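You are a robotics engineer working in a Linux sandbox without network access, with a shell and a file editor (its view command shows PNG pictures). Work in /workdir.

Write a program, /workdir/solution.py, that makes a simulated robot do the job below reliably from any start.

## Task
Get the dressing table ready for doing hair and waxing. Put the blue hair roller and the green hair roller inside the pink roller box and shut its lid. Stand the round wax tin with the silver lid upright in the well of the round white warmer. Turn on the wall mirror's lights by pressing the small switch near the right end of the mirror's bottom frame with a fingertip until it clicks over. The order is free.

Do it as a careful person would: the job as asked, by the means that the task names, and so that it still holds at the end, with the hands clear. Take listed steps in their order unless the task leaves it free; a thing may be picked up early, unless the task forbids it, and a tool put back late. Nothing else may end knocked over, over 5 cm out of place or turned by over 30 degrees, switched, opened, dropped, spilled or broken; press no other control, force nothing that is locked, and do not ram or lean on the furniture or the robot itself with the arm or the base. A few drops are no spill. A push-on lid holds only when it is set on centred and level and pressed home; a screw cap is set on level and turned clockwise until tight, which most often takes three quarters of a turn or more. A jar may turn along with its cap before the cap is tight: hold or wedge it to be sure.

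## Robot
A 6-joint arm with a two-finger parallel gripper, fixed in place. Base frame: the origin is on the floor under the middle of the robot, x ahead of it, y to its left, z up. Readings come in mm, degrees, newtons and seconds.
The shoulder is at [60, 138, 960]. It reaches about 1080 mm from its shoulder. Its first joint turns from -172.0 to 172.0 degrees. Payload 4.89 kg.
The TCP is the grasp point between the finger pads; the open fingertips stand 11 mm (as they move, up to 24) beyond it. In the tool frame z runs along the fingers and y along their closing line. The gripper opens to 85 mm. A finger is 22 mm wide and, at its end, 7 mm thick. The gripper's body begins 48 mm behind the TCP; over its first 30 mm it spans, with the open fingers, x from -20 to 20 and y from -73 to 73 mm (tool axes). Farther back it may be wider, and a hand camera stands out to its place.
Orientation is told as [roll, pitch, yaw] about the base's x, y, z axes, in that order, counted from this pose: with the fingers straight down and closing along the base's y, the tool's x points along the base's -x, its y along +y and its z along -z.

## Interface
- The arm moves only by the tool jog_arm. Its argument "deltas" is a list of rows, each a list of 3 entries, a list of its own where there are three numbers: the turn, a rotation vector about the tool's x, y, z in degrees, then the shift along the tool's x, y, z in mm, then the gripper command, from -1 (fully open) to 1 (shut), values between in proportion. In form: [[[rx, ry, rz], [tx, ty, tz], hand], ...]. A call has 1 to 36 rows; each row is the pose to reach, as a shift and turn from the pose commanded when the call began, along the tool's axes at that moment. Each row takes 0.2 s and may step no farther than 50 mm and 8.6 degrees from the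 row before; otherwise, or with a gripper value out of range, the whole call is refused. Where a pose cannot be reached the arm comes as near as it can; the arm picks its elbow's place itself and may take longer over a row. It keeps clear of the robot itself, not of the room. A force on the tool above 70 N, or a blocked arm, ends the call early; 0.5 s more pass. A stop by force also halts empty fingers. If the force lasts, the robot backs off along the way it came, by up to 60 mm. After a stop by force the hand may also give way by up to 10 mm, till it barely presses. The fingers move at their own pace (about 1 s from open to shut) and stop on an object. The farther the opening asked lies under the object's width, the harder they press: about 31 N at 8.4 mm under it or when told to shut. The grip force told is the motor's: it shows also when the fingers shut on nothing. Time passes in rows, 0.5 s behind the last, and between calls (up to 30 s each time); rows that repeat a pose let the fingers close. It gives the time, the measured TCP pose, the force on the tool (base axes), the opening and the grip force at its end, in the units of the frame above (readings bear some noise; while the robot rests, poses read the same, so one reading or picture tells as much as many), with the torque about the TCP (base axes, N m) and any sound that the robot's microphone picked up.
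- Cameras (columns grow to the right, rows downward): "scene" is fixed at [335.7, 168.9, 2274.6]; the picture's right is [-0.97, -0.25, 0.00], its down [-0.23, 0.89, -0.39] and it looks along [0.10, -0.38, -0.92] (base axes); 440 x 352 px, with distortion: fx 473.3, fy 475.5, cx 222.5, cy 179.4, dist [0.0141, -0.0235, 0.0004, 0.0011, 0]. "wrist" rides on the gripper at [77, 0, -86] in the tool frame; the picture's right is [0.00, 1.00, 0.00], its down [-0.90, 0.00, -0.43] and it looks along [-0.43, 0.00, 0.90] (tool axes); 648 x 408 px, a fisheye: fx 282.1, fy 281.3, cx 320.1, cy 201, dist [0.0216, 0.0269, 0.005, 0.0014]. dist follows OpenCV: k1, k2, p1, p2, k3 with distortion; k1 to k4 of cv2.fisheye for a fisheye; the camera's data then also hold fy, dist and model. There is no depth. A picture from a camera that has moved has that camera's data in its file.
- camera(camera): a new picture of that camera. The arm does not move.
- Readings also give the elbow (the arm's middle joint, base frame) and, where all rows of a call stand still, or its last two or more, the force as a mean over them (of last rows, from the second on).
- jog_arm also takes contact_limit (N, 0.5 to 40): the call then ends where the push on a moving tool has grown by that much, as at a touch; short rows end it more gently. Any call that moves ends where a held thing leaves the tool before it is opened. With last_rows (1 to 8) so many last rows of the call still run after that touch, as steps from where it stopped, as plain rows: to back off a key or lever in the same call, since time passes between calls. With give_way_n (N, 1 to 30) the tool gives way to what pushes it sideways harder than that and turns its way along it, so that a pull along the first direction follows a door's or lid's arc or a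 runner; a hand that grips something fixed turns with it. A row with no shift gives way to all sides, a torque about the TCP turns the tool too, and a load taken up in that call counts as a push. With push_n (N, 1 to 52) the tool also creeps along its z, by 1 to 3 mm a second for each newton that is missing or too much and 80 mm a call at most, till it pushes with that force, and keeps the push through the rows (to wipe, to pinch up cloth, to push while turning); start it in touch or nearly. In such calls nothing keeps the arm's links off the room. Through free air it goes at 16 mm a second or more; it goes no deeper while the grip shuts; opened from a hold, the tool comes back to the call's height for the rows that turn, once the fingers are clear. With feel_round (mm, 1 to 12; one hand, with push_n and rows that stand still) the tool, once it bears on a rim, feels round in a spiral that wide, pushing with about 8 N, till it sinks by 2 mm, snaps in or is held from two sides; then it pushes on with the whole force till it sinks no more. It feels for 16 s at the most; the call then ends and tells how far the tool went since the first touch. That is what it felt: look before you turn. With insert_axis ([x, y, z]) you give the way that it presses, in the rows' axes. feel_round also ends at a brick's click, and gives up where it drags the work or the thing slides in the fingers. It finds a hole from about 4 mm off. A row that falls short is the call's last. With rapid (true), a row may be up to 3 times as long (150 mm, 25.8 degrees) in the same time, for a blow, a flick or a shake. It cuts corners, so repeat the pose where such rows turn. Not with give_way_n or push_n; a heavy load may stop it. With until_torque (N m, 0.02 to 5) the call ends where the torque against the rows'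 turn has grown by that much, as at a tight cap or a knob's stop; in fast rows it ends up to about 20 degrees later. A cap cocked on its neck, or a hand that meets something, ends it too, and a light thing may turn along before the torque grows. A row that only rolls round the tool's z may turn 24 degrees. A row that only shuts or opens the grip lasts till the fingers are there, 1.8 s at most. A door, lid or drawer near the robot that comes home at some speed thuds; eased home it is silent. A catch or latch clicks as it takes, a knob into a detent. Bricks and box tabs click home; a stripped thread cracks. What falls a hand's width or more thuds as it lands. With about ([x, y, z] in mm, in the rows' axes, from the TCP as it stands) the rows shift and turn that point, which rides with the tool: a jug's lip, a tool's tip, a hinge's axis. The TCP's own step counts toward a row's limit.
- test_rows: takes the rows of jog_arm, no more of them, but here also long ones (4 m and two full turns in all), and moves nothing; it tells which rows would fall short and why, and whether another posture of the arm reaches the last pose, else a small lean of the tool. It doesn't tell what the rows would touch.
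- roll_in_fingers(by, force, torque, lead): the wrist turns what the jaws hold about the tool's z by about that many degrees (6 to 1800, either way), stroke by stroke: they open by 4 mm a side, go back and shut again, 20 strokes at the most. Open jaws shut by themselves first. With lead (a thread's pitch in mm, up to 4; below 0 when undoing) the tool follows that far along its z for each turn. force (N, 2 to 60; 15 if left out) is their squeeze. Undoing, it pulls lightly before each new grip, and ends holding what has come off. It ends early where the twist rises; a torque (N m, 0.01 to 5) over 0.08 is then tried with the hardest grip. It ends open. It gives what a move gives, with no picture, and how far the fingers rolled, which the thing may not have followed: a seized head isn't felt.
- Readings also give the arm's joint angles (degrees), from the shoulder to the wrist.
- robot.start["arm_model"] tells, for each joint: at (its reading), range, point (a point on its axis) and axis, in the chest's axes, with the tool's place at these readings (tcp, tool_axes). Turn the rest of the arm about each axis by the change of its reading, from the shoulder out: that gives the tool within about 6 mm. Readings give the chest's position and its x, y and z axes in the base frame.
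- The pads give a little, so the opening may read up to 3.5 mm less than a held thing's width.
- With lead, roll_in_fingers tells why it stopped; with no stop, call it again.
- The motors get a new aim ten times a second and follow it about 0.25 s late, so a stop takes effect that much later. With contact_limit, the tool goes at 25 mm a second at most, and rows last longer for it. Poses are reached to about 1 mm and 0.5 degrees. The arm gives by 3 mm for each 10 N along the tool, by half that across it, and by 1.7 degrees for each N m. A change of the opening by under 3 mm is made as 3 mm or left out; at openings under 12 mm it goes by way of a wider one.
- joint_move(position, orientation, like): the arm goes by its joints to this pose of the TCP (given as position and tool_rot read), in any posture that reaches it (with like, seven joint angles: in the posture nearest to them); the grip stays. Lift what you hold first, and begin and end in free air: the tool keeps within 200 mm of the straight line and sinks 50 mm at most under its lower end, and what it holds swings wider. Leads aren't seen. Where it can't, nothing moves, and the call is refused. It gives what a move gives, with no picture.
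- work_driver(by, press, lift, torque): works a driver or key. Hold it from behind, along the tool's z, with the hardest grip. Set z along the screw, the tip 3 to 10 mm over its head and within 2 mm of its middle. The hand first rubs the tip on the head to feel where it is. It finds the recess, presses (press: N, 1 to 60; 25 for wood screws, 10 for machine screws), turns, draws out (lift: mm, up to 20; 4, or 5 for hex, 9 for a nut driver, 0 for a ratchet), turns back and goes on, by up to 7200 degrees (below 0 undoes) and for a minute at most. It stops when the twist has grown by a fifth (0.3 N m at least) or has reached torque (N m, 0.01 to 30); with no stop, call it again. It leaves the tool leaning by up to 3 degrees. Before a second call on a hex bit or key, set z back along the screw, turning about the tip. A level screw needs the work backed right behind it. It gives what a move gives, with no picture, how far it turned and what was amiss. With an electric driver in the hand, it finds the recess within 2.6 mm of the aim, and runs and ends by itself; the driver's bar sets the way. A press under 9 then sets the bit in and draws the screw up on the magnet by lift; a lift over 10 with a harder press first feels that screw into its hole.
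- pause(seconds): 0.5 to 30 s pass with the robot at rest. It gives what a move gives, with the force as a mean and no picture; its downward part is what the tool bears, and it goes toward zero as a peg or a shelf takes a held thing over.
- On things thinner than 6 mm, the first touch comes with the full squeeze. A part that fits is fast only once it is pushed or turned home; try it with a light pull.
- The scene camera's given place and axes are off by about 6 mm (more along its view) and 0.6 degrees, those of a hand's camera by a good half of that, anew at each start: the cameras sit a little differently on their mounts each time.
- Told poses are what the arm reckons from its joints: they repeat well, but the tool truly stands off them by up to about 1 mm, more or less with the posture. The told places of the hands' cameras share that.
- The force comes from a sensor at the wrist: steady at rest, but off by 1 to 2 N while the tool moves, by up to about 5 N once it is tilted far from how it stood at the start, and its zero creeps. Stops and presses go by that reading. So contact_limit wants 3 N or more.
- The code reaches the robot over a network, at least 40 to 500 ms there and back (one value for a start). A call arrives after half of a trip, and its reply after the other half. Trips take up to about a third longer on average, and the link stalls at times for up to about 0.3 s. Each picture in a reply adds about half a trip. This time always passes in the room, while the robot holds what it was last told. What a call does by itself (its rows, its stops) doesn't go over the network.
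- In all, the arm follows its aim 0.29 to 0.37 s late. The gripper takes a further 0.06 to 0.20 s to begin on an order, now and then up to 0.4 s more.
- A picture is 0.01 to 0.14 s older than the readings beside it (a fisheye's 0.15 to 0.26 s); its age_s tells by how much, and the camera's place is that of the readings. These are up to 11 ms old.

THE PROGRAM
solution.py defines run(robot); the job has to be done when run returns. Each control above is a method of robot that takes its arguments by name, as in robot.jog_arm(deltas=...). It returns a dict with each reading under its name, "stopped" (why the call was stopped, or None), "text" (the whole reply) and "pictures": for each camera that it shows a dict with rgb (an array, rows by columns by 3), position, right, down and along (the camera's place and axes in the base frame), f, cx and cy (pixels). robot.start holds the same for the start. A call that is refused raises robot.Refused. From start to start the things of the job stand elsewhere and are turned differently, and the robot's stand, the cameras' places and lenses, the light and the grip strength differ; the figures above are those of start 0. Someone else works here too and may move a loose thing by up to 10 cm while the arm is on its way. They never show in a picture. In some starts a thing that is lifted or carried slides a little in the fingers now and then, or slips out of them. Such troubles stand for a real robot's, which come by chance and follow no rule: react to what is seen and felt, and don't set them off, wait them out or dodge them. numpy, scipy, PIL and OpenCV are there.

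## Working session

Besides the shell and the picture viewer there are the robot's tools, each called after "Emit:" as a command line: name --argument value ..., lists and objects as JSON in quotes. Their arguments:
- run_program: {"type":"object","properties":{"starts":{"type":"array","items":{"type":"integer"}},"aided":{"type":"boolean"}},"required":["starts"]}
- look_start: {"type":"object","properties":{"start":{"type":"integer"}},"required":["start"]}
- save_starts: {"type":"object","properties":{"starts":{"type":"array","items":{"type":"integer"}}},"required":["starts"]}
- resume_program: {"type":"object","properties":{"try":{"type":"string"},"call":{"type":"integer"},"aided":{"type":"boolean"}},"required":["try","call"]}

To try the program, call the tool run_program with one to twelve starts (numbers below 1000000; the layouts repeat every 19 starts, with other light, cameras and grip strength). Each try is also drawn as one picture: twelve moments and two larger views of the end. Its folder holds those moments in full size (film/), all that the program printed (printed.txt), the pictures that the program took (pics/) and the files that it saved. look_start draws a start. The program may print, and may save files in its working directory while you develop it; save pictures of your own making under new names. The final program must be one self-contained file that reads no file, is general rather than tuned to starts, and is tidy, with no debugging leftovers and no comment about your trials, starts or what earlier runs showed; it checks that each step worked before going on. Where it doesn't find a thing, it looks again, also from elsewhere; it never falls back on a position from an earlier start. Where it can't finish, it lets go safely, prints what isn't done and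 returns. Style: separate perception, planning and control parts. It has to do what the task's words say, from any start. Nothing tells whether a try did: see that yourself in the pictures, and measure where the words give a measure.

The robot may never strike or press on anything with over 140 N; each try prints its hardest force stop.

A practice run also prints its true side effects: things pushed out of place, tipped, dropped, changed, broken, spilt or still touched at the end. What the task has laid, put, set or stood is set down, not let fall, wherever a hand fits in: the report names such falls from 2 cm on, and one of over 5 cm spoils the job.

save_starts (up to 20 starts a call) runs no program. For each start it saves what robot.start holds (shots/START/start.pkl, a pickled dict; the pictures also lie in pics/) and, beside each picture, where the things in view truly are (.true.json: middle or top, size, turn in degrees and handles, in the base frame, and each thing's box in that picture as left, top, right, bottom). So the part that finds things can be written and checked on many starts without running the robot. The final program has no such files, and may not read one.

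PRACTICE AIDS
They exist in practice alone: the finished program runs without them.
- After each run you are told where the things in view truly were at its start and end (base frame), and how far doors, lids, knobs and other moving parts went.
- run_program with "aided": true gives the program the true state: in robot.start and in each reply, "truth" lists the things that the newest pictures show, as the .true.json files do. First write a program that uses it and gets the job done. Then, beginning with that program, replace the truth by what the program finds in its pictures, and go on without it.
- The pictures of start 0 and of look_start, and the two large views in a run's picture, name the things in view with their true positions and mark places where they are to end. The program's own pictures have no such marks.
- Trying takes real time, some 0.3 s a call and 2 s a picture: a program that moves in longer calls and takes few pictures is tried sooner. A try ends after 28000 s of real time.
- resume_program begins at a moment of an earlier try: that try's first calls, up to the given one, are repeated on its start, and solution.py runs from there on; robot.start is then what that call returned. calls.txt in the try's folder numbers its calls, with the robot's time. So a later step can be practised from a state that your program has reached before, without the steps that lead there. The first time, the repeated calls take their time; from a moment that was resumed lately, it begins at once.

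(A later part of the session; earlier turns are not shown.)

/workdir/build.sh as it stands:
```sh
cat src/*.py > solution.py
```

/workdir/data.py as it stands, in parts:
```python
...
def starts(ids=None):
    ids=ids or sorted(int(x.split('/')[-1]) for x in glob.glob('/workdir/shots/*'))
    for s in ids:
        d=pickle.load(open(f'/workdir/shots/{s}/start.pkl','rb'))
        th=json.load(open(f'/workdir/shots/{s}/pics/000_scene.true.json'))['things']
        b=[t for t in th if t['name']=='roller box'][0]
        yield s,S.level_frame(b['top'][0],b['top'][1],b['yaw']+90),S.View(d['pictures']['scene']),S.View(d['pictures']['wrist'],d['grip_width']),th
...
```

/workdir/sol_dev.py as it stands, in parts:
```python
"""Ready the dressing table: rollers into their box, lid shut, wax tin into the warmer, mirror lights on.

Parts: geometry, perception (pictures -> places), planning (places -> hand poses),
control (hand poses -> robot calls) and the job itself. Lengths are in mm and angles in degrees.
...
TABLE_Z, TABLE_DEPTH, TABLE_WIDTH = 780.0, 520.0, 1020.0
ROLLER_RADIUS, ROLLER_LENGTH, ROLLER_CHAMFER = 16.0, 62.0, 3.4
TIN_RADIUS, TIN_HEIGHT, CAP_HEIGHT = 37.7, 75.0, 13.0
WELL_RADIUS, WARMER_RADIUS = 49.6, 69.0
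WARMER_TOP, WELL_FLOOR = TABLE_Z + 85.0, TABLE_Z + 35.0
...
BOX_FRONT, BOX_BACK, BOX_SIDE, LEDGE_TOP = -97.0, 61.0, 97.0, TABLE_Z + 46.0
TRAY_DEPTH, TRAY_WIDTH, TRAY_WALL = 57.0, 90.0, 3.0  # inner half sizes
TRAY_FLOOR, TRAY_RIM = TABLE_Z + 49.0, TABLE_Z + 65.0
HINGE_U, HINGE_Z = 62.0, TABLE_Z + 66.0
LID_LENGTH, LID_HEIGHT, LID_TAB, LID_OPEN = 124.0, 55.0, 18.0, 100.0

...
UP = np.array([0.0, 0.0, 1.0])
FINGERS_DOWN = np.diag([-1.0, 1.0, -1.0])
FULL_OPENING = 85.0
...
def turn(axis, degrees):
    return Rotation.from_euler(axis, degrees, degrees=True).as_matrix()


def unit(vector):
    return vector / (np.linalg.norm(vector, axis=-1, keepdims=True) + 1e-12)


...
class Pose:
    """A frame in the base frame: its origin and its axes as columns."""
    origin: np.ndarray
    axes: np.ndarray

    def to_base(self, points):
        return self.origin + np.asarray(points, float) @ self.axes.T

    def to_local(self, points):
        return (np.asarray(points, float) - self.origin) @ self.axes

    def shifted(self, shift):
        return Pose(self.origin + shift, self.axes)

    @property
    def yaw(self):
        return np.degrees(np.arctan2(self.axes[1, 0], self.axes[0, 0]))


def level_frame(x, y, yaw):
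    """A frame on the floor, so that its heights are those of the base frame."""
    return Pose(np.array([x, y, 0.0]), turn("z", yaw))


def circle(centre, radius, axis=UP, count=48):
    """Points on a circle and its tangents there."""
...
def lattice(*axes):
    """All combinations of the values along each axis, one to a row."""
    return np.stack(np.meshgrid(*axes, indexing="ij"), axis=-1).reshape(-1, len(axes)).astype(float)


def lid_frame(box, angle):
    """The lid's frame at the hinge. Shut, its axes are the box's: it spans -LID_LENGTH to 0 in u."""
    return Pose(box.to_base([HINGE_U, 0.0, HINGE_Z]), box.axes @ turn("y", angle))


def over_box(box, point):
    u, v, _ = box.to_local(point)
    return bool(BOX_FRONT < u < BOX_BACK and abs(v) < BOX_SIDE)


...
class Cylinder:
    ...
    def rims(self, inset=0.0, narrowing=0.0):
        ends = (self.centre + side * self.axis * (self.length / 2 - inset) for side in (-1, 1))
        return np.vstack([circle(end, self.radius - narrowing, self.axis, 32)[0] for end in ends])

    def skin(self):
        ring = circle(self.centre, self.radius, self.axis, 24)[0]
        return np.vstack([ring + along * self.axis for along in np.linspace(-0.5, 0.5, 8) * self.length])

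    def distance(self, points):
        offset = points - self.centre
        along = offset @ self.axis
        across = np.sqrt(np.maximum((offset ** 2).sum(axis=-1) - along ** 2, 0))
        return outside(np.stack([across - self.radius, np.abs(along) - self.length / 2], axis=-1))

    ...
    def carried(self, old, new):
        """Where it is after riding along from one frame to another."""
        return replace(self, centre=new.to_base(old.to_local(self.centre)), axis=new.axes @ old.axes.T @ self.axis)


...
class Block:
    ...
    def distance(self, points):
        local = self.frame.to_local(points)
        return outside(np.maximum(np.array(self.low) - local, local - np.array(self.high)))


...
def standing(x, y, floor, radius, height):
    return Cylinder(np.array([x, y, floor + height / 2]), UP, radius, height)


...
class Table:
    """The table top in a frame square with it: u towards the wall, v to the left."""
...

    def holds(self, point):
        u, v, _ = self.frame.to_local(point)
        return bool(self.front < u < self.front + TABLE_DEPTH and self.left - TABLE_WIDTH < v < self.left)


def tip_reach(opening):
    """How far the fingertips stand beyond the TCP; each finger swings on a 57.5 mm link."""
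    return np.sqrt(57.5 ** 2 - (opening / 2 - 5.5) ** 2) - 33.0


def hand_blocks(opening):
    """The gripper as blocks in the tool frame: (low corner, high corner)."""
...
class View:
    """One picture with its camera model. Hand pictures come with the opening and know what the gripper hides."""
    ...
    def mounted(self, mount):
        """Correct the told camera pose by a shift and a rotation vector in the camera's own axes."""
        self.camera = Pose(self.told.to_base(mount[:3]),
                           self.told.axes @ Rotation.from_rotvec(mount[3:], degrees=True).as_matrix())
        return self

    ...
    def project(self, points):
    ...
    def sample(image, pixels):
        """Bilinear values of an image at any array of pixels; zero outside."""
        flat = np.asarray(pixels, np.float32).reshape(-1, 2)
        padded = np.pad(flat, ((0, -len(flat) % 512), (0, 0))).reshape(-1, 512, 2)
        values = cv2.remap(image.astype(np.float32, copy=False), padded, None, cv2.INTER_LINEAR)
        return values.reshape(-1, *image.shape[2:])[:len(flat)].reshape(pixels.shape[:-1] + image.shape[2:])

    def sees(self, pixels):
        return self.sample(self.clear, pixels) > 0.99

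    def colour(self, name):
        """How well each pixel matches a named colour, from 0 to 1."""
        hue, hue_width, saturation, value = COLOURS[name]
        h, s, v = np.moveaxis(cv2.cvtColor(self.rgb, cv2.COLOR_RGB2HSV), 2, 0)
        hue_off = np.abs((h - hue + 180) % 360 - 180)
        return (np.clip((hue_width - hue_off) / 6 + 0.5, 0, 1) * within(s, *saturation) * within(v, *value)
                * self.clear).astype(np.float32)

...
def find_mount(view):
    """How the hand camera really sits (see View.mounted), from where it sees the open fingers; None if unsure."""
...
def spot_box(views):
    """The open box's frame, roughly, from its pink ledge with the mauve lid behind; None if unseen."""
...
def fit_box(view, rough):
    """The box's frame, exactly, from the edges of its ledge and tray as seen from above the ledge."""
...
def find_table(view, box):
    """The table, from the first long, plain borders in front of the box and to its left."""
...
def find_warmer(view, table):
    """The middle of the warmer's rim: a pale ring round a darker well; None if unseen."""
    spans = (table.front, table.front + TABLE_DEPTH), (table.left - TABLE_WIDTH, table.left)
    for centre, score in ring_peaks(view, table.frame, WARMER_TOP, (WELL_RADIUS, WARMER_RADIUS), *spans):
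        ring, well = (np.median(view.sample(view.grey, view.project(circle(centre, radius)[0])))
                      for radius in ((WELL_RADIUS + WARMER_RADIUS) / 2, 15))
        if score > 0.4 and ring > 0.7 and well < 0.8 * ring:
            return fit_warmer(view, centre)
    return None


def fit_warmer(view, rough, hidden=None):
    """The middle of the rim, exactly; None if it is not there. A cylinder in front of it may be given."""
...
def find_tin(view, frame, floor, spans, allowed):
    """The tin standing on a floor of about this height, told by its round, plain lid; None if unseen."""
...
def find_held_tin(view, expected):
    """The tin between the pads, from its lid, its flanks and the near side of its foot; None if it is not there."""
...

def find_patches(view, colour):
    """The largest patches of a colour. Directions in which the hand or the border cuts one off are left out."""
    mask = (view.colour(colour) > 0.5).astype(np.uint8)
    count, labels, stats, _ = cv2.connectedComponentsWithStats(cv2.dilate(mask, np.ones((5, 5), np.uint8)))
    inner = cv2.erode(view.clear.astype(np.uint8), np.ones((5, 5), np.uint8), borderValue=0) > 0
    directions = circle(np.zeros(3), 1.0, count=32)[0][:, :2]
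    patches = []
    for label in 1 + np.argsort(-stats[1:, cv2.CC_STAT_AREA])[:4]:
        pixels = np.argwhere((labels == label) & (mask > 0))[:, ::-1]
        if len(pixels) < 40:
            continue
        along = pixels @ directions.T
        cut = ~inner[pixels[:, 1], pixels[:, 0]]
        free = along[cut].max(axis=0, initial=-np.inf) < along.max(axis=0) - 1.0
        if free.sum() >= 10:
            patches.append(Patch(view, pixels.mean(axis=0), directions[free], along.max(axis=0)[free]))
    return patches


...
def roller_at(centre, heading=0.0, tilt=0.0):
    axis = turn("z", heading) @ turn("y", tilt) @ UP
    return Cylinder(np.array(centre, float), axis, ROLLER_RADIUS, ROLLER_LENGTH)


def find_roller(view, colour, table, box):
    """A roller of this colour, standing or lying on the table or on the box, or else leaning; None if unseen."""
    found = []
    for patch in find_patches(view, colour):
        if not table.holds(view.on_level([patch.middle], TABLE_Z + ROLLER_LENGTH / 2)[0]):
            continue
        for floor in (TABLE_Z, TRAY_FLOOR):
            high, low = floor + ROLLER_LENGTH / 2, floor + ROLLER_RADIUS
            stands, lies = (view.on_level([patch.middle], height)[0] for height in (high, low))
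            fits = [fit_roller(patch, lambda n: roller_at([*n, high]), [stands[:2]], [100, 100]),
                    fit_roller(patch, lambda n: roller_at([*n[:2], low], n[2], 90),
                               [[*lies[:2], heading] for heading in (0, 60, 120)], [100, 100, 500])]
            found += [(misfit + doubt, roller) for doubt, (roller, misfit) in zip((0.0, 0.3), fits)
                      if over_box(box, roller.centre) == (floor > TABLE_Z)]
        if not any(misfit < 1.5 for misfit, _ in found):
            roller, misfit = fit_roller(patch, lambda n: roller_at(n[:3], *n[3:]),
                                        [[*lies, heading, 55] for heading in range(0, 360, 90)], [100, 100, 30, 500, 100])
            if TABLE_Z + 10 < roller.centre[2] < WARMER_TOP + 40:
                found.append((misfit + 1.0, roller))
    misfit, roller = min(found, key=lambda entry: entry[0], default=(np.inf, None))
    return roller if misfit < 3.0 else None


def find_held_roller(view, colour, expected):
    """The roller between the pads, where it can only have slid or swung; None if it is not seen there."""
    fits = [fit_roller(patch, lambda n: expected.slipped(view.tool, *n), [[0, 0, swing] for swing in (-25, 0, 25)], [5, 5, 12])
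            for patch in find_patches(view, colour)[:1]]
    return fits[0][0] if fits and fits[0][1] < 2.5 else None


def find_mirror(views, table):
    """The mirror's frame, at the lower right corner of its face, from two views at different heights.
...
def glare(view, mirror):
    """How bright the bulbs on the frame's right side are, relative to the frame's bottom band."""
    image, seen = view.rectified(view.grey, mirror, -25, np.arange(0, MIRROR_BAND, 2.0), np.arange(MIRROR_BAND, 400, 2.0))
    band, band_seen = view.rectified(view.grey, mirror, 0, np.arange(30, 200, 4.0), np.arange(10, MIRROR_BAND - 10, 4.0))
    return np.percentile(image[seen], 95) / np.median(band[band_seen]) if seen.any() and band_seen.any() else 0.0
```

View /workdir/v/a.png

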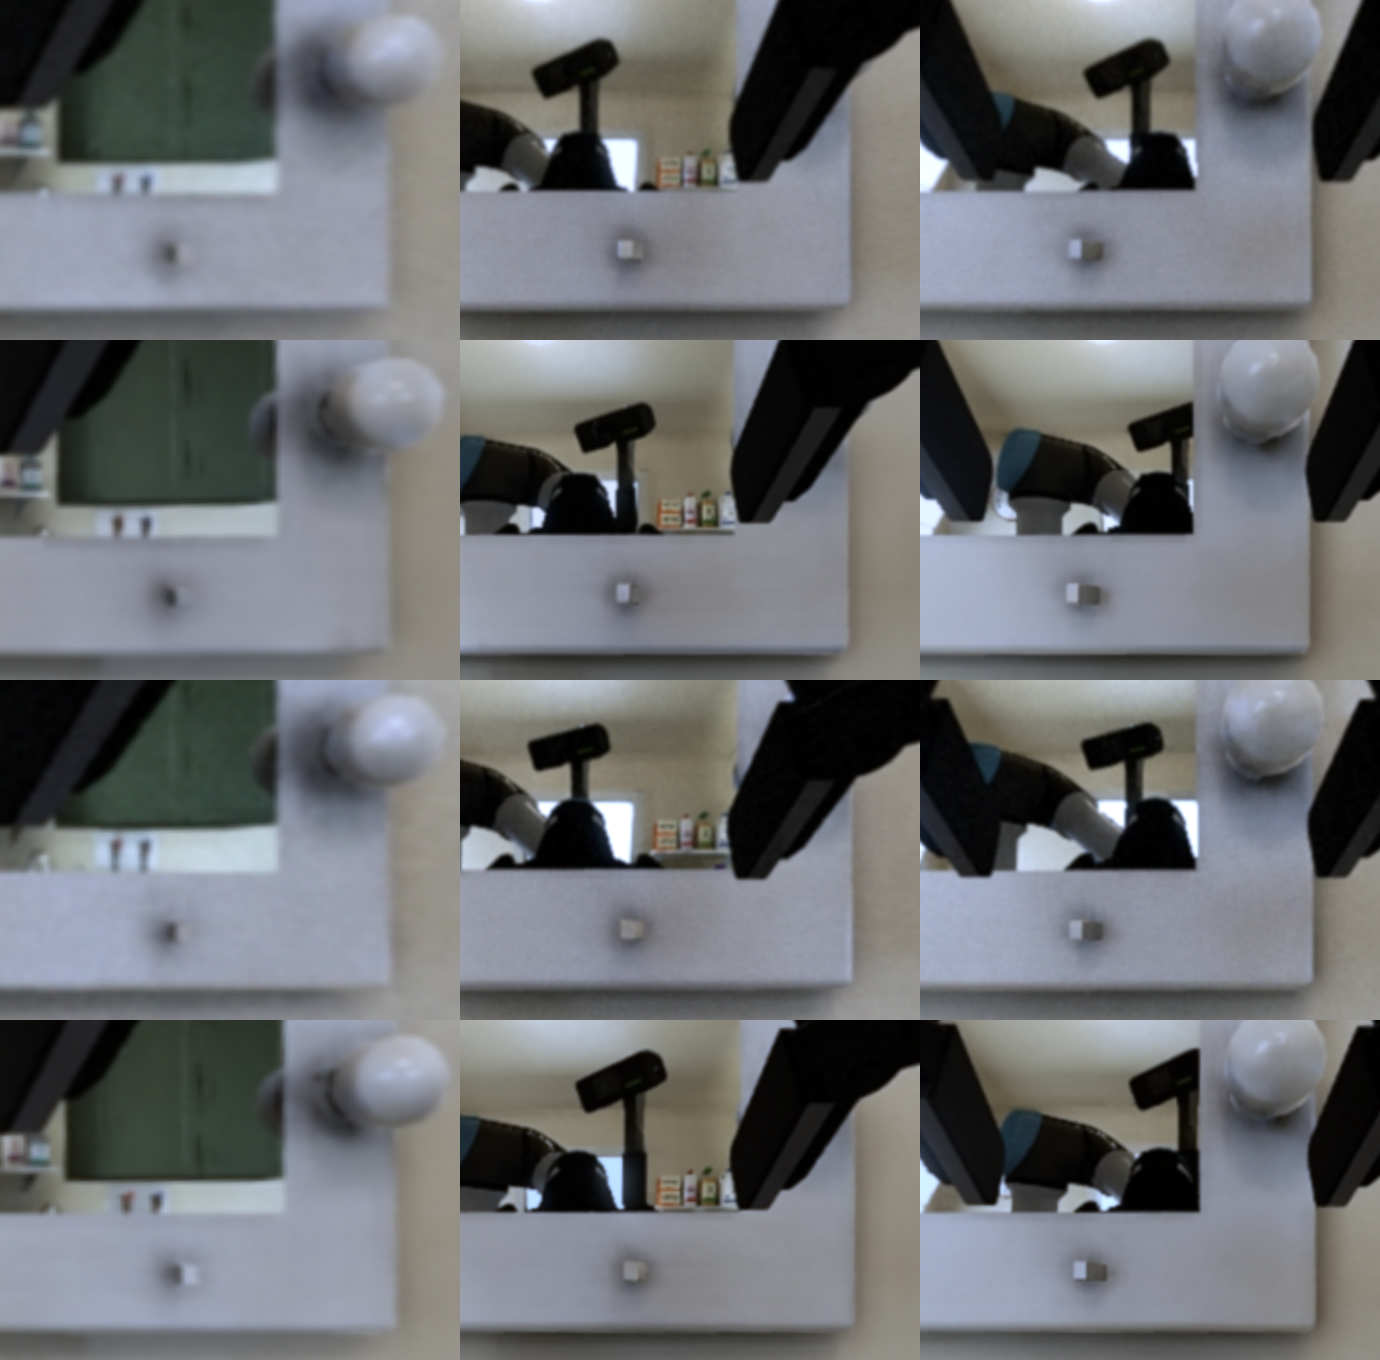

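```bash
cd /workdir && sed -i 's/MIRROR_BAND, SWITCH_LENGTH = 55.0, 16.0  # .*/MIRROR_BAND = 58.0  # the width of the mirror'"'"'s frame/' src/10_geom.py && sed -i '/print(/d' src/34_mirror.py && python - <<'E'
s=open('/workdir/src/32_rollers.py').read()
s=s.replace('''def find_patches(view, colour):
    """The largest patches of a colour. Directions in which the hand or the border cuts one off are left out."""''','''def find_patches(view, colour, share):
    """The largest patches of a colour of whose outline at least this share is not cut off by the hand or the border."""''')
s=s.replace("if free.sum() >= 10:","if free.mean() >= share:")
s=s.replace("def find_roller(view, colour, table, box):","def find_roller(view, colour, table, box, share):")
s=s.replace("in find_patches(view, colour):","in find_patches(view, colour, share):").replace("find_patches(view, colour)[:1]","find_patches(view, colour, 0.25)[:1]")
open('/workdir/src/32_rollers.py','w').write(s)
s=open('/workdir/src/10_geom.py').read()
s=s.replace("LID_LENGTH, LID_HEIGHT, LID_TAB, LID_OPEN = 124.0, 55.0, 18.0, 100.0","LID_LENGTH, LID_HEIGHT, LID_TAB, LID_OPEN = 124.0, 55.0, 17.0, 100.0")
open('/workdir/src/10_geom.py','w').write(s)
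E
cat > src/36_scene.py <<'E'
ROLLERS_TO_STOW, ROLLERS_IN_BOX = ("blue", "green"), ("pink", "purple")


@dataclass
class Scene:
    """What is known of the table. The loose things are cylinders, named "tin" or by their colour."""
    table: Table
    box: Pose
    lid_angle: float = LID_OPEN
    warmer: np.ndarray = None
    things: dict = field(default_factory=dict)

    def find(self, view, name, share=0.7):
        """Look for a loose thing anywhere on the table and note it; None if this view does not show it."""
        thing = self._find_tin(view) if name == "tin" else find_roller(view, name, self.table, self.box, share)
        if thing is not None:
            self.things[name] = thing
        return thing

    def refresh(self, view, but=None):
        """Note the loose things that this view shows whole."""
        rollers = ROLLERS_TO_STOW + ROLLERS_IN_BOX if self.lid_angle > 0 else ()
        for name in ("tin", *rollers):
            if name != but:
                self.find(view, name, share=0.95)

    def refit_box(self, view):
        box = fit_box(view, self.box)
        if box is None:
            rough = spot_box([view])
            box = None if rough is None else fit_box(view, rough)
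        self.box = box or self.box
        return box

    def _find_tin(self, view):
        def on_table(top):
            near_warmer = self.warmer is not None and np.linalg.norm((top - self.warmer)[:2]) < WARMER_RADIUS + 30
            return self.table.holds(top) and not over_box(self.box, top) and not near_warmer

        tin = find_tin(view, self.table.frame, TABLE_Z, self.table.spans, on_table)
        if tin is None and self.warmer is not None:
            tin = find_tin(view, level_frame(*self.warmer[:2], 0.0), WELL_FLOOR, [(-14, 14)] * 2, lambda top: True)
        return tin

    def is_stowed(self, roller):
        """Whether a roller lies or stands in the tray, out of the way of the lid."""
        points = self.box.to_local(roller.rims(narrowing=3.0))
        return bool((np.abs(points[:, :2]) < [TRAY_DEPTH + 2, TRAY_WIDTH + 2]).all() and lid_gap(points).min() > 3
                    and points[:, 2].min() < TRAY_FLOOR + 8)

    def is_seated(self, tin):
        return bool(np.linalg.norm((tin.top - self.warmer)[:2]) < WELL_RADIUS - TIN_RADIUS + 2
                    and abs(tin.top[2] - WELL_FLOOR - TIN_HEIGHT) < 8)


def lid_gap(points):
    """How far points of the box frame stay inside the room that the closing lid leaves them."""
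    rise = np.maximum(points[..., 2] - HINGE_Z, 0)
    return np.minimum(LID_LENGTH - np.hypot(HINGE_U - points[..., 0], rise), LID_HEIGHT + 4 - rise)


def lid_cover(view, box, angle):
    """How much of the lid's colour shows where its top would be at this angle."""
    top = lattice(np.linspace(-LID_LENGTH + 15, -15, 8), np.linspace(-75, 75, 12), [LID_HEIGHT])
    pixels = view.project(lid_frame(box, angle).to_base(top))
    return view.sample(view.colour("mauve"), pixels).sum() / max(view.sees(pixels).sum(), 1)


E
cat > src/40_plan.py <<'E'
# ======================================================================================
# Planning
# ======================================================================================

HOVER_Z = TABLE_Z + 135.0
PAD_DEPTH = 14.0  # how far from the fingertips' end a thing is gripped
AMPLE, TIGHT = 15.0, 1.5  # gaps beside the hand: the one aimed for and the least allowed


class Setback(Exception):
    """A step did not go as planned."""


@dataclass
class Hand:
    """A pose of the TCP whose closing line is level; negative pitch points the fingers ahead."""
    position: np.ndarray
    yaw: float
    pitch: float = 0.0

    @classmethod
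    def of(cls, tool):
        yaw = np.degrees(np.arctan2(-tool.axes[0, 1], tool.axes[1, 1]))
        ahead, _, rise = turn("z", -yaw) @ tool.axes[:, 2]
        return cls(tool.origin, yaw, np.degrees(np.arctan2(-ahead, -rise)))

    @classmethod
    def within(cls, frame, place, yaw=0.0, pitch=0.0):
        return cls(frame.to_base(place), frame.yaw + yaw, pitch)

    @property
    def tool(self):
        return Pose(self.position, turn("z", self.yaw) @ turn("y", self.pitch) @ FINGERS_DOWN)

    def moved(self, shift):
        return replace(self, position=self.position + shift)

    def at_height(self, height):
        return replace(self, position=np.r_[self.position[:2], height])

    def bringing(self, point):
        """The pose that brings a point of the tool frame to this pose's position."""
        return self.moved(-self.tool.axes @ point)

    def towards(self, goal, step, swing=7.0):
        """Poses on the straight way to a goal, no more than a step and a swing apart."""
        yaw, pitch = goal.yaw - self.yaw, goal.pitch - self.pitch
        count = max(np.linalg.norm(goal.position - self.position) / step, np.hypot(yaw, pitch) / swing, 1)
        return [Hand(self.position + (goal.position - self.position) * share, self.yaw + yaw * share, self.pitch + pitch * share)
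                for share in np.linspace(0, 1, int(np.ceil(count)) + 1)[1:]]


def hand_points(opening):
    """Points on the fingers, body, camera and wrist, in the tool frame."""
    blocks = [*hand_blocks(opening), np.array([(38, -35, -135), (105, 35, -72)])]
    grids = [lattice(*(np.linspace(a, b, 3) for a, b in zip(low, high))) for low, high in blocks]
    wrist = [circle(np.array([0, 0, z]), radius, count=12)[0] for z, radius in ((-165, 46), (-205, 62), (-280, 62))]
    return np.vstack(grids + wrist)


def obstacles(scene, without=None):
    """All that the hand must not touch. Whatever lies beyond the table's left and back edges counts as solid."""
    table, box, far = scene.table, scene.box, 3000.0
    wall_u, wall_v = TRAY_DEPTH + TRAY_WALL, TRAY_WIDTH + TRAY_WALL
    shapes = [Block(table.frame, (-far, -far, 0), (far, far, TABLE_Z)),
              Block(table.frame, (-far, table.left + 15, 0), (far, far, far)),
              Block(table.frame, (table.front + TABLE_DEPTH - 25, -far, 0), (far, far, far)),
              Block(box, (BOX_FRONT, -BOX_SIDE, TABLE_Z), (BOX_BACK, BOX_SIDE, TRAY_FLOOR)),
              Block(box, (BOX_FRONT - 22, -72, TABLE_Z), (BOX_FRONT, -38, LEDGE_TOP - 8)),
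              Block(lid_frame(box, scene.lid_angle), (-LID_LENGTH - LID_TAB, -BOX_SIDE, 0), (0, BOX_SIDE, LID_HEIGHT))]
    for side in (-1, 1):
        (u0, u1), (v0, v1) = sorted((side * TRAY_DEPTH, side * wall_u)), sorted((side * TRAY_WIDTH, side * wall_v))
        shapes += [Block(box, (u0, -wall_v, TRAY_FLOOR), (u1, wall_v, TRAY_RIM)),
                   Block(box, (-wall_u, v0, TRAY_FLOOR), (wall_u, v1, TRAY_RIM))]
    if scene.warmer is not None:
        shapes += [standing(*scene.warmer[:2], TABLE_Z, WARMER_RADIUS + 3, WARMER_TOP - TABLE_Z),
                   Block(level_frame(*scene.warmer[:2], table.frame.yaw), (-WARMER_RADIUS - 24, -14, TABLE_Z), (0, 14, TABLE_Z + 54))]
    return shapes + [thing for name, thing in scene.things.items() if name != without]


def gaps(shapes, clouds):
    """The least distance of each cloud of points from each shape: clouds by shapes."""
    return np.stack([shape.distance(clouds).min(axis=-1) for shape in shapes], axis=-1)


def crowding(gap):
    """The cost of these gaps: nothing where all are ample, a great deal where one is too tight."""
    return (np.maximum(AMPLE - gap, 0) ** 2).sum(axis=-1) + 1e4 * np.maximum(TIGHT - gap, 0).sum(axis=-1)


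def lookouts(scene):
    """Poses from which the hand camera sees the box and the table round it."""
    return [Hand.within(scene.box, place, yaw, pitch) for place, yaw, pitch in (
        ((-170, -110, TABLE_Z + 320), 0, 10), ((-60, -130, TABLE_Z + 300), 0, 10), ((-190, -10, TABLE_Z + 260), 20, 5),
        ((-130, -300, TABLE_Z + 300), 0, 10), ((40, -200, TABLE_Z + 300), -20, -10), ((-100, -520, TABLE_Z + 320), 0, 0))]


def tray_lookouts(scene):
    return [Hand.within(scene.box, (u, v, TABLE_Z + 220)) for u, v in ((-10, -10), (-40, -60), (10, 30))]


def plan_route(scene, start, goal, opening, load=None):
    """Poses that lead to a goal: straight if that is clear, else up, across and down, no higher than needed."""
    points = hand_points(opening)
    if load is not None:
        points = np.vstack([points, start.tool.to_local(scene.things[load].skin())])
    shapes = obstacles(scene, without=load)

    def gap(first, last):
        return gaps(shapes, np.array([hand.tool.to_base(points) for hand in [first, *first.towards(last, 15, 10)]])).min()

    if gap(start, goal) > 2 * AMPLE:
        return [goal]
    best = None
    for height in max(start.position[2], goal.position[2]) + np.arange(0, 200, 8.0):
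        route = [start.at_height(height), goal.at_height(height), goal]
        room = min(gap(*route[:2]), AMPLE - 2)
        if best is None or room > best[0] + 0.5:
            best = room, route
        if room >= AMPLE - 2:
            break
    if best[0] < 0:
        raise Setback("there is no clear way for the hand")
    return best[1]


def plan_grasp(scene, name, near_yaw):
    """The pose and the opening with which the hand comes straight down on a thing with the most room."""
    thing, square = scene.things[name], scene.table.frame.yaw
    width = 2 * thing.radius
    if thing.upright:
        places, yaws = [thing.top - (16 if name == "tin" else 12) * thing.axis], square + np.arange(-100, 101, 10)
    else:
        places = [thing.centre + 3 * UP + along * thing.axis for along in (0, -10, 10, -19, 19)]
        heading = np.degrees(np.arctan2(thing.axis[1], thing.axis[0]))
        yaws = [yaw for yaw in heading + 180 * np.arange(-2, 3) if abs(yaw - square) <= 110]
    pitches, openings = ((0,), (FULL_OPENING,)) if name == "tin" else ((0, -12, 12, -22, 22), (width + 24, width + 12))
    options, costs = [], []
    for opening in openings:
        points = hand_points(opening)
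        hands = [(Hand(place, yaw, pitch).bringing([0, 0, tip_reach(width) - PAD_DEPTH]), np.linalg.norm(place - places[0]))
                 for place in places for yaw in yaws for pitch in pitches]
        clouds = np.array([hand.tool.to_base(points) for hand, _ in hands])
        gap = np.min([gaps(obstacles(scene, without=name), clouds + rise * UP) for rise in (0, 18, 45)], axis=0)
        liking = [0.1 * abs(hand.yaw - near_yaw) + 1.2 * abs(hand.pitch) + 1.5 * off_middle for hand, off_middle in hands]
        options += [(hand, opening, least) for (hand, _), least in zip(hands, gap.min(axis=1))]
        costs += list(crowding(gap) + liking + 6 * (openings[0] - opening))
    hand, opening, least = options[np.argmin(costs)]
    if least < -2:
        raise Setback("there is no room for the fingers")
    return hand, opening


def squared_pitch(hand, thing):
    """The pitch nearest to straight down at which a held thing stands upright or lies level."""
    across, _, along = thing.axis @ hand.tool.axes
    return (45 - np.degrees(np.arctan2(across, along))) % 90 - 45


def plan_stowing(scene, name, hand):
    """The pose at which the held roller rests in the tray with the most room for it and the fingers."""
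    roller, box = scene.things[name], scene.box
    pitch, centre = squared_pitch(hand, roller), hand.tool.to_local(roller.centre)
    body, fingers = hand.tool.to_local(roller.skin()[::2]), hand_points(2 * ROLLER_RADIUS + 12)
    shapes, options, costs = obstacles(scene, without=name), [], []
    spots = lattice(np.arange(-36, 37, 6), np.arange(-72, 73, 6), [0])
    for yaw in (0, -45, 45, -90, 90):
        pose = Hand.within(box, (0, 0, 0), yaw, pitch).bringing(centre)
        pose = pose.moved(UP * (TRAY_FLOOR - pose.tool.to_base(body)[:, 2].min()))
        lid_room = lid_gap(box.to_local(pose.tool.to_base(body)) + spots[:, None]).min(axis=1)
        fitting, lid_room = spots[lid_room > 8], lid_room[lid_room > 8]
        cloud = np.vstack([pose.tool.to_base(body) + (TIGHT + 1) * UP, pose.tool.to_base(fingers)])
        gap = gaps(shapes, cloud + (fitting @ box.axes.T)[:, None])
        options += [(pose.moved(box.axes @ spot), least) for spot, least in zip(fitting, gap.min(axis=1))]
        # Rollers go to the left first, beside those already there, which leaves the wider room for the next.
        costs += list(crowding(np.c_[gap, lid_room]) + 0.1 * abs(pose.yaw - hand.yaw) + 0.1 * abs(yaw) - 0.05 * fitting[:, 1])
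    if not costs or options[np.argmin(costs)][1] < -2:
        raise Setback("there is no room in the box")
    return options[np.argmin(costs)][0]


def plan_seating(scene, hand):
    """The pose at which the held tin stands on the middle of the well's floor."""
    tin = scene.things["tin"]
    foot = hand.tool.to_local(2 * tin.centre - tin.top)
    yaw = np.clip(hand.yaw, scene.table.frame.yaw - 45, scene.table.frame.yaw + 45)
    return Hand(np.r_[scene.warmer[:2], WELL_FLOOR], yaw, squared_pitch(hand, tin)).bringing(foot)


LID_PITCH = -25.0  # leans the hand away from the wall and the mirror


def pushing_edge(frame, place):
    """The pose in which the lowest edge of the shut, leaning fingertips is at a place."""
    return Hand(place, frame.yaw, LID_PITCH).bringing([11, 0, tip_reach(0)])


def plan_lid_stroke(box):
    """Poses that draw the lid by its tab from behind its open place until it is nearly shut."""
    tab = [-LID_LENGTH - 7, 0, LID_HEIGHT - 2]
    return [pushing_edge(box, lid_frame(box, angle).to_base(tab)) for angle in np.linspace(LID_OPEN + 8, 5, 18)]


def plan_lid_press(box):
    """The pose in which the fingertips just touch the front of the shut lid."""
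    return pushing_edge(box, lid_frame(box, 0).to_base([-LID_LENGTH + 20, 0, LID_HEIGHT]))


def mirror_lookouts(table):
    """Pairs of poses, one over the other, from which the hand camera faces the wall."""
    return [[Hand.within(table.frame, (table.front + 220, table.left - TABLE_WIDTH / 2 + aside, TABLE_Z + rise), pitch=-60)
             for rise in rises] for aside, rises in ((0, (370, 490)), (-130, (330, 450)), (130, (420, 540)))]


def switch_lookouts(mirror, switch):
    return [Hand(switch + mirror.axes @ offset, mirror.yaw, -65) for offset in ((-115, -30, 25), (-150, -45, 35), (-130, 30, 30))]


def fingertip_pose(mirror, place):
    """The pose in which the shut fingertips, pointing at the mirror, end at a place."""
    return Hand(place, mirror.yaw, -78).bringing([0, 0, tip_reach(0) + 2.3])


E
cat > src/50_control.py <<'E'
# ======================================================================================
# Control
# ======================================================================================

ROW_TIME, MOST_ROWS = 0.2, 36
FAST, CARRYING, SLOW, CREEPING = 220.0, 140.0, 25.0, 8.0  # speeds


class Arm:
    """Turns hand poses into robot calls and keeps the latest readings."""

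    def __init__(self, robot):
        self.robot, self.asked, self.mounts = robot, FULL_OPENING, []
        self._note(robot.start)

    def _note(self, reading):
        axes = Rotation.from_euler("xyz", reading["tool_rot"], degrees=True).as_matrix() @ FINGERS_DOWN
        self.tool = Pose(np.array(reading["position"], float), axes)
        self.hand, self.width = Hand.of(self.tool), reading["grip_width"]
        self.force = np.array(reading.get("mean force") or reading["ft_force"], float)
        self.clicked = "heard:" in reading["text"] and "click" in reading["text"].split("heard:")[1]

    def _follow(self, hands, touch=None):
        """Pass through these poses, one to a row. True if a touch ended the motion."""
        limit = {} if touch is None else {"contact_limit": touch}
        grip = float(np.clip(1 - 2 * self.asked / FULL_OPENING, -1, 1))
        for first in range(0, len(hands), MOST_ROWS):
            rows = [[Rotation.from_matrix(self.tool.axes.T @ hand.tool.axes).as_rotvec(degrees=True).tolist(),
                     self.tool.to_local(hand.position).tolist(), grip] for hand in hands[first:first + MOST_ROWS]]
            try:
                reading = self.robot.jog_arm(deltas=rows, **limit)
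            except self.robot.Refused as refusal:
                raise Setback(f"a motion was refused: {refusal}") from refusal
            self._note(reading)
            if reading["stopped"] and limit and "as was asked" in reading["stopped"]:
                return True
            if reading["stopped"]:
                raise Setback(reading["stopped"])
        if np.linalg.norm(self.tool.origin - hands[-1].position) > 8:
            raise Setback("the arm fell short of its goal")
        return False

    def _path(self, legs):
        hands = [self.hand]
        for goal, speed in legs:
            hands += hands[-1].towards(goal, speed * ROW_TIME)
        return hands[1:]

    def move(self, *goals, speed=FAST, opening=None):
        """Go through these poses in free air and come to rest."""
        self.asked = self.asked if opening is None else opening
        self._follow(self._path([(goal, speed) for goal in goals]) + [goals[-1]] * 2)

    def feel(self, *goals, speed=SLOW, touch=4.0):
        """Go through these poses until something is touched; tells whether it was."""
        return self._follow(self._path([(goal, speed) for goal in goals]), touch)

    def land(self, goal, beyond, touch=4.0):
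        """Go straight to a pose, creeping at last and up to some way beyond it.

        Gives how far short of the pose the touch came, or None if there was none.
        """
        way = goal.position - self.hand.position
        ahead = unit(way)
        legs = [(goal.moved(-ahead * min(7.0, np.linalg.norm(way))), SLOW), (goal.moved(ahead * beyond), CREEPING)]
        return (goal.position - self.hand.position) @ ahead if self._follow(self._path(legs), touch) else None

    def set_opening(self, opening):
        self.asked = opening
        self._follow([self.hand] * 3)

    def holds(self, width):
        return self.asked < width - 4 and abs(self.width - width + 1) < 4.5

    def view_of(self, picture):
        """A hand picture as a view. The first few with open fingers tell how the camera really sits."""
        view = View(picture, self.width)
        if self.width > FULL_OPENING - 1 and len(self.mounts) < 3:
            mount = find_mount(view)
            self.mounts += [] if mount is None else [mount]
        return view.mounted(np.median(self.mounts, axis=0)) if self.mounts else view

    def look(self):
        return self.view_of(self.robot.camera(camera="wrist")["pictures"]["wrist"])

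    def look_from_above(self):
        return View(self.robot.camera(camera="scene")["pictures"]["scene"])


E
cat > src/60_job.py <<'E'
# ======================================================================================
# The job
# ======================================================================================

class Job:
    """The steps of the job. Each looks first, acts, checks its result and raises Setback if that is wanting."""

    def __init__(self, robot):
        self.arm, self.start = Arm(robot), robot.start
        self.scene = None
        self.held = None  # the name of the thing in the fingers and the pose at which it was taken
        self.switch_clicked = False

    # ---- getting about and looking ----

    def travel(self, goal, opening=FULL_OPENING):
        self.arm.move(*plan_route(self.scene, self.arm.hand, goal, FULL_OPENING), opening=opening)

    def look_from(self, pose):
        self.travel(pose)
        return self.arm.look()

    def sight_box(self):
        """The box's rough frame, from the first pictures or from more with the hand turned about."""
        pictures, first = self.start["pictures"], self.arm.hand
        box = spot_box([View(pictures["scene"]), self.arm.view_of(pictures["wrist"])])
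        for yaw, pitch in ((0, -20), (45, -20), (-45, -20), (90, -15), (-90, -15)):
            if box is not None:
                break
            self.arm.move(Hand(first.position, yaw, pitch))
            box = spot_box([self.arm.look_from_above(), self.arm.look()])
        if box is None:
            raise Setback("the roller box is not to be seen")
        return box

    def survey(self):
        """Find the box, the table, the warmer and the loose things."""
        scene = Scene(None, self.sight_box())
        for pose in lookouts(scene):
            self.arm.move(pose)
            view = self.arm.look()
            if scene.refit_box(view) is not None and scene.table is None:
                scene.table = find_table(view, scene.box)
            if scene.table is not None:
                self.scene = scene
                scene.warmer = find_warmer(view, scene.table)
                scene.refresh(view)
                if scene.warmer is not None:
                    return
        if self.scene is None:
            raise Setback("the table is not to be made out")

    def search(self, name):
        """Find a loose thing afresh, from one lookout after another."""
        self.scene.things.pop(name, None)
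        for pose in lookouts(self.scene) + tray_lookouts(self.scene):
            view = self.look_from(pose)
            self.scene.refresh(view, but=name)
            if self.scene.find(view, name) is not None:
                return
        raise Setback("it is not to be seen")

    # ---- handling loose things ----

    def hover_over(self, name):
        """Come to rest over a thing, following it if it has moved, and give the grasp for it."""
        yaw = self.scene.table.frame.yaw
        for _ in range(5):
            expected = self.scene.things[name]
            grasp, _ = plan_grasp(self.scene, name, yaw)
            view = self.look_from(grasp.at_height(max(HOVER_Z, expected.top[2] + 75)))
            self.scene.refresh(view, but=name)
            thing, yaw = self.scene.find(view, name), grasp.yaw
            if thing is None:
                self.search(name)
            elif np.linalg.norm(thing.centre - expected.centre) < 12:
                return plan_grasp(self.scene, name, yaw)
        raise Setback("it was not where it had been seen")

    def take(self, name):
        """Grip a thing where it stands or lies."""
        arm = self.arm
        grasp, opening = self.hover_over(name)
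        thing = self.scene.things[name]
        clear = grasp.at_height(thing.rims()[:, 2].max() + tip_reach(opening) + 10)
        arm.move(grasp.at_height(arm.hand.position[2]), clear, speed=CARRYING, opening=opening)
        if arm.feel(grasp):
            raise Setback("the fingers met something on the way down")
        arm.set_opening(2 * thing.radius - 10)
        if not arm.holds(2 * thing.radius):
            raise Setback("the fingers did not close on it")
        self.held = name, grasp

    def carry(self, goal):
        """Take the held thing to a pose and see how it sits in the fingers there."""
        arm, name = self.arm, self.held[0]
        before = arm.tool
        try:
            arm.move(*plan_route(self.scene, arm.hand, goal, arm.width, load=name), speed=CARRYING)
        finally:
            self.scene.things[name] = self.scene.things[name].carried(before, arm.tool)
        view, expected = arm.look(), self.scene.things[name]
        if not arm.holds(2 * expected.radius):
            raise Setback("it slipped out of the fingers")
        seen = find_held_tin(view, expected) if name == "tin" else find_held_roller(view, name, expected)
        self.scene.things[name] = seen or expected
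        return view

    def set_down(self, goal, slack):
        """Lower the held thing until it rests. False, and lifted again, if it stops more than a slack too high."""
        arm, name = self.arm, self.held[0]
        above, before = arm.hand, arm.tool
        arm.move(goal.at_height(above.position[2]), speed=CARRYING)
        short = arm.land(goal, beyond=8)
        if short is None or short > slack:
            arm.move(goal.at_height(above.position[2]), speed=2 * SLOW)
        self.scene.things[name] = self.scene.things[name].carried(before, arm.tool)
        return short is not None and short <= slack

    def release(self, play):
        """Open the fingers by this much and draw them up off the thing."""
        arm = self.arm
        arm.set_opening(min(arm.width + play, FULL_OPENING))
        self.held = None
        arm.move(arm.hand.moved(45 * UP), speed=3 * SLOW)

    def let_go(self):
        """After a setback: put what is held back where it came from, and lift the hand clear."""
        arm = self.arm
        if self.held is not None and arm.holds(2 * self.scene.things[self.held[0]].radius):
            grasp = self.held[1]
            self.carry(grasp.moved(30 * UP))
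            arm.land(grasp, beyond=10)
        if arm.hand.pitch < -45:
            arm.move(arm.hand.moved(-50 * arm.tool.axes[:, 2]), speed=3 * SLOW)
        elif arm.hand.position[2] < HOVER_Z + 80:
            self.release(12)
        self.held = None

    # ---- the steps ----

    def stow_roller(self, colour):
        scene, arm = self.scene, self.arm
        if colour not in scene.things:
            self.search(colour)
        if not scene.is_stowed(scene.things[colour]):
            self.inspect_tray()
            self.take(colour)
            place = plan_stowing(scene, colour, arm.hand)
            for _ in range(3):
                self.carry(place.moved((TRAY_RIM - TRAY_FLOOR + AMPLE) * UP))
                place = plan_stowing(scene, colour, arm.hand)
                if self.set_down(place, slack=12):
                    break
            else:
                raise Setback("it did not come to rest in the box")
            self.release(12)
        scene.things.pop(colour)
        self.inspect_tray()
        if colour not in scene.things or not scene.is_stowed(scene.things[colour]):
            raise Setback("it is not seen inside the box")

    def inspect_tray(self):
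        """See exactly where the box stands and what is in it."""
        for pose in tray_lookouts(self.scene):
            view = self.look_from(pose)
            if self.scene.refit_box(view) is not None:
                self.scene.refresh(view)
                return
        raise Setback("the box is not to be made out")

    def shut_lid(self):
        scene, arm = self.scene, self.arm
        stroke, press = plan_lid_stroke(scene.box), plan_lid_press(scene.box)
        over_tab = stroke[0].moved(-55 * stroke[0].tool.axes[:, 2])
        self.travel(over_tab, opening=0.0)
        if arm.feel(stroke[0]):
            raise Setback("the fingers met something behind the lid")
        arm.move(*stroke[1:-3], speed=3 * SLOW)
        if arm.feel(*stroke[-3:], touch=8.0):
            print("stroke touch")
        arm.move(arm.hand.moved(25 * UP), press.at_height(arm.hand.position[2] + 25), speed=CARRYING)
        short = arm.land(press, beyond=8, touch=8.0)
        print("lid short", short, arm.clicked)
        arm.move(press.moved(50 * UP), speed=CARRYING)
        view = self.look_from(tray_lookouts(scene)[0].moved(40 * UP))
        print("cover", lid_cover(view, scene.box, 0), lid_cover(view, scene.box, LID_OPEN))
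        if short is None or short > 5:
            raise Setback("the lid did not come down all the way")
        scene.lid_angle = 0.0

    def seat_tin(self):
        scene, arm = self.scene, self.arm
        if scene.warmer is None:
            raise Setback("the warmer is not to be seen")
        self.search("tin")
        if not scene.is_seated(scene.things["tin"]):
            self.take("tin")
            place = plan_seating(scene, arm.hand)
            for _ in range(3):
                view = self.carry(place.moved((WARMER_TOP - WELL_FLOOR + AMPLE) * UP))
                rim = fit_warmer(view, scene.warmer, hidden=scene.things["tin"])
                if rim is None:
                    raise Setback("the warmer is not where it was seen")
                scene.warmer = rim
                place = plan_seating(scene, arm.hand)
                if self.set_down(place, slack=15):
                    break
            else:
                raise Setback("it did not go down into the well")
            self.release(7)
        tin = scene.find(self.look_from(Hand(scene.warmer + 110 * UP, arm.hand.yaw)), "tin")
        if tin is None or not scene.is_seated(tin):
            raise Setback("it is not seen standing in the well")

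    def find_switch(self):
        """The mirror's frame, the switch's foot, and the pose and view from which that was seen close up."""
        for poses in mirror_lookouts(self.scene.table):
            views = [self.look_from(pose) for pose in poses]
            mirror = find_mirror(views, self.scene.table)
            rough = None if mirror is None else find_switch(views[0], mirror)
            for pose in [] if rough is None else switch_lookouts(mirror, rough):
                view = self.look_from(pose)
                switch = find_switch(view, mirror)
                if switch is not None:
                    return mirror, switch, pose, view
        raise Setback("the mirror's switch is not to be seen")

    def flip_switch(self, mirror, switch, side):
        """Push the switch's lever over from one side (1: the left) with a fingertip; tells whether it clicked."""
        arm, ahead, aside = self.arm, mirror.axes[:, 0], side * mirror.axes[:, 1]
        beside = fingertip_pose(mirror, switch + 32 * aside)
        arm.move(beside.moved(-40 * ahead), beside.moved(-22 * ahead), opening=0.0)
        short = arm.land(beside, beyond=15)
        if short is None:
            raise Setback("the fingertip did not find the mirror's frame")
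        beside = beside.moved(-(short + 5) * ahead)
        arm.move(beside, speed=SLOW)
        for gap in np.arange(14, -3, -2.0):
            blocked = arm.feel(beside.moved((gap - 32) * aside), speed=2 * CREEPING, touch=7.0)
            clicked = arm.clicked
            print("sweep", gap, round(short, 1), arm.force, clicked)
            if clicked or blocked or arm.force @ aside > 8:
                break
        arm.move(beside, beside.moved(-50 * ahead), speed=3 * SLOW)
        return clicked

    def light_mirror(self):
        mirror, switch, pose, view = self.find_switch()
        print("mirror", self.scene.table.frame.to_local(mirror.origin).round(), self.scene.table.frame.to_local(switch).round(), glare(view, mirror))
        for side in (1, -1):
            if not self.switch_clicked:
                self.switch_clicked = self.flip_switch(mirror, switch, side)
        print("glare", glare(self.look_from(pose), mirror))
        if not self.switch_clicked:
            raise Setback("the switch did not click over")

    def attempt(self, what, step, *details, tries=3):
        """Try a step a few times, letting go safely after each setback; tells whether it worked."""
        for _ in range(tries):
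            try:
                step(*details)
                return True
            except Setback as setback:
                print(f"{what}: {setback}")
            try:
                self.let_go()
            except Setback as setback:
                print(f"letting go: {setback}")
        return False


def run(robot):
    job = Job(robot)
    if not job.attempt("survey", job.survey, tries=2):
        print("Not done: rollers, lid, wax tin and mirror lights.")
        return
    done = {f"{colour} roller": job.attempt(f"{colour} roller", job.stow_roller, colour, tries=5) for colour in ROLLERS_TO_STOW}
    done["lid"] = job.attempt("lid", job.shut_lid)
    done["wax tin"] = job.attempt("wax tin", job.seat_tin, tries=5)
    done["mirror lights"] = job.attempt("mirror lights", job.light_mirror)
    job.attempt("withdrawing", job.travel, lookouts(job.scene)[0])
    left = [what for what, worked in done.items() if not worked]
    print("Not done: " + ", ".join(left) + "." if left else "All done.")
E
python - <<'E'
s=open('/workdir/src/10_geom.py').read()
s=s.replace('''    def holds(self, point):
        u, v, _ = self.frame.to_local(point)
        return bool(self.front < u < self.front + TABLE_DEPTH and self.left - TABLE_WIDTH < v < self.left)
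''','''    @property
    def spans(self):
        return (self.front, self.front + TABLE_DEPTH), (self.left - TABLE_WIDTH, self.left)

    def holds(self, point):
        return all(low < place < high for place, (low, high) in zip(self.frame.to_local(point), self.spans))
''')
open('/workdir/src/10_geom.py','w').write(s)
s=open('/workdir/src/30_find.py').read()
s=s.replace("    spans = (table.front, table.front + TABLE_DEPTH), (table.left - TABLE_WIDTH, table.left)\n","").replace("(WELL_RADIUS, WARMER_RADIUS), *spans):","(WELL_RADIUS, WARMER_RADIUS), *table.spans):")
open('/workdir/src/30_find.py','w').write(s)
E
cat src/*.py > sol_dev.py
cat > t9.py <<'E'
from data import *
import time
np.set_printoptions(precision=0,suppress=True,linewidth=170)
for s,F,sc,w,th in starts(list(range(19))):
    scene=S.Scene(S.Table(F,-317,127),F,warmer=F.to_base([13,-210,865]))
    scene.things={'tin':S.standing(*F.to_base([-207,-130,0])[:2],780,37.7,75),'pink':S.roller_at(F.to_base([23,0,860])),'purple':S.roller_at(F.to_base([23,60,860]))}
    for c,t in zip(('blue','green'),[t for t in th if t['name']=='hair roller']): scene.things[c]=S.roller_at(t['centre'])
    out=[];t0=time.time()
    for c in ('blue','green'):
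        g,o=S.plan_grasp(scene,c,F.yaw); p=S.plan_stowing(scene,c,g); r=S.plan_route(scene,g,p.moved(31*S.UP),32,c)
        out.append(f"{F.to_local(g.position)} y{g.yaw-F.yaw:.0f} p{g.pitch:.0f} o{o:.0f} -> {F.to_local(p.position)} y{p.yaw-F.yaw:.0f} p{p.pitch:.0f} h{r[0].position[2]:.0f}")
        scene.things[c]=scene.things[c].carried(g.tool,p.tool); assert scene.is_stowed(scene.things[c]) and scene.things[c].upright
    g,o=S.plan_grasp(scene,'tin',F.yaw); p=S.plan_seating(scene,g)
    print(s,*out,F.to_local(g.position),F.to_local(p.position),round(time.time()-t0,1))
E
python t9.py
```

```text
0 [-178.  -11.  840.] y0 p0 o56 -> [-18.  36. 889.] y0 p0 h920 [-140.   94.  839.] y80 p-12 o56 -> [-19. -25. 888.] y45 p-12 h959 [-207. -130.  840.] [  13. -210.  875.] 2.8
1 [-134.    5.  840.] y-20 p0 o56 -> [-18.  36. 889.] y0 p0 h920 [-133.  -76.  840.] y20 p0 o56 -> [-18. -42. 889.] y0 p0 h920 [-207. -130.  840.] [  13. -210.  875.] 3.6
2 [-281.    3.  840.] y0 p0 o56 -> [-18.  36. 889.] y0 p0 h920 [-191.  -37.  840.] y40 p0 o56 -> [-18. -24. 889.] y45 p0 h920 [-207. -130.  840.] [  13. -210.  875.] 3.4
3 [-140.  -12.  840.] y-10 p0 o56 -> [-18.  36. 889.] y0 p0 h920 [-104. -157.  840.] y-10 p0 o56 -> [-18. -42. 889.] y0 p0 h920 [-207. -130.  840.] [  13. -210.  875.] 3.4
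4 [-135.   62.  840.] y0 p0 o56 -> [-18.  36. 889.] y0 p0 h920 [-288. -111.  840.] y0 p0 o56 -> [-18. -42. 889.] y0 p0 h928 [-207. -130.  840.] [  13. -210.  875.] 3.6
5 [-221.   80.  839.] y60 p-12 o56 -> [-19. -25. 888.] y45 p-12 h919 [-258.  -53.  840.] y-20 p0 o56 -> [-24.  54. 889.] y0 p0 h920 [-207. -130.  840.] [  13. -210.  875.] 3.2
6 [-175.   53.  840.] y0 p0 o56 -> [-18.  36. 889.] y0 p0 h920 [-288.  -91.  840.] y0 p0 o56 -> [-18. -42. 889.] y0 p0 h928 [-207. -130.  840.] [  13. -210.  875.] 2.8
7 [-191.   34.  840.] y0 p0 o56 -> [-18.  36. 889.] y0 p0 h920 [-139.    6.  840.] y-10 p0 o56 -> [-18. -42. 889.] y0 p0 h920 [-207. -130.  840.] [  13. -210.  875.] 2.7
8 [-272.   64.  840.] y0 p0 o56 -> [-18.  36. 889.] y0 p0 h920 [-127.   -2.  839.] y-20 p12 o56 -> [-11. -61. 888.] y-45 p12 h919 [-207. -130.  840.] [  13. -210.  875.] 2.4
9 [-148.   68.  840.] y40 p0 o56 -> [-18.  36. 889.] y0 p0 h920 [-152.  -53.  840.] y20 p0 o56 -> [-18. -42. 889.] y0 p0 h920 [-207. -130.  840.] [  13. -210.  875.] 2.6
10 [-245.   71.  839.] y40 p-12 o56 -> [-19. -25. 888.] y45 p-12 h919 [-263.  -23.  840.] y0 p0 o56 -> [-24.  60. 889.] y0 p0 h920 [-207. -130.  840.] [  13. -210.  875.] 2.4
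11 [-192.  -49.  840.] y70 p0 o56 -> [-18.  36. 889.] y0 p0 h920 [-231.    9.  840.] y0 p0 o56 -> [-18. -42. 889.] y0 p0 h920 [-207. -130.  840.] [  13. -210.  875.] 2.7
12 [-185.  -23.  840.] y30 p0 o56 -> [-18.  36. 889.] y0 p0 h920 [-278. -112.  840.] y0 p0 o56 -> [-18. -42. 889.] y0 p0 h928 [-207. -130.  840.] [  13. -210.  875.] 3.2
13 [-280.   69.  840.] y40 p0 o56 -> [-18.  36. 889.] y0 p0 h920 [-132.   20.  840.] y0 p0 o56 -> [-18. -42. 889.] y0 p0 h920 [-207. -130.  840.] [  13. -210.  875.] 3.7
14 [-156.   78.  839.] y60 p-12 o56 -> [-19. -25. 888.] y45 p-12 h919 [-175.  -25.  840.] y20 p0 o56 -> [-24.  54. 889.] y0 p0 h920 [-207. -130.  840.] [  13. -210.  875.] 3.1
15 [-277.  -81.  840.] y-10 p0 o56 -> [-18.  36. 889.] y0 p0 h920 [-223.  -42.  840.] y-50 p0 o56 -> [-18. -42. 889.] y0 p0 h920 [-207. -130.  840.] [  13. -210.  875.] 3.1
16 [-151.   -9.  840.] y0 p0 o56 -> [-18.  36. 889.] y0 p0 h920 [-213.   23.  840.] y0 p0 o56 -> [-18. -42. 889.] y0 p0 h920 [-207. -130.  840.] [  13. -210.  875.] 3.1
17 [-177.   91.  839.] y70 p-12 o56 -> [-19. -25. 888.] y45 p-12 h919 [-296. -192.  840.] y0 p0 o56 -> [-24.  60. 889.] y0 p0 h928 [-207. -130.  840.] [  13. -210.  875.] 3.7
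18 [-180.  -46.  840.] y40 p0 o56 -> [-18.  36. 889.] y0 p0 h920 [-271.   70.  839.] y40 p-12 o56 -> [-19. -25. 888.] y45 p-12 h919 [-207. -130.  840.] [  13. -210.  875.] 3.4
```

```bash
cd /workdir && sh build.sh
python -c "import solution"
```

```text
(no output)
```

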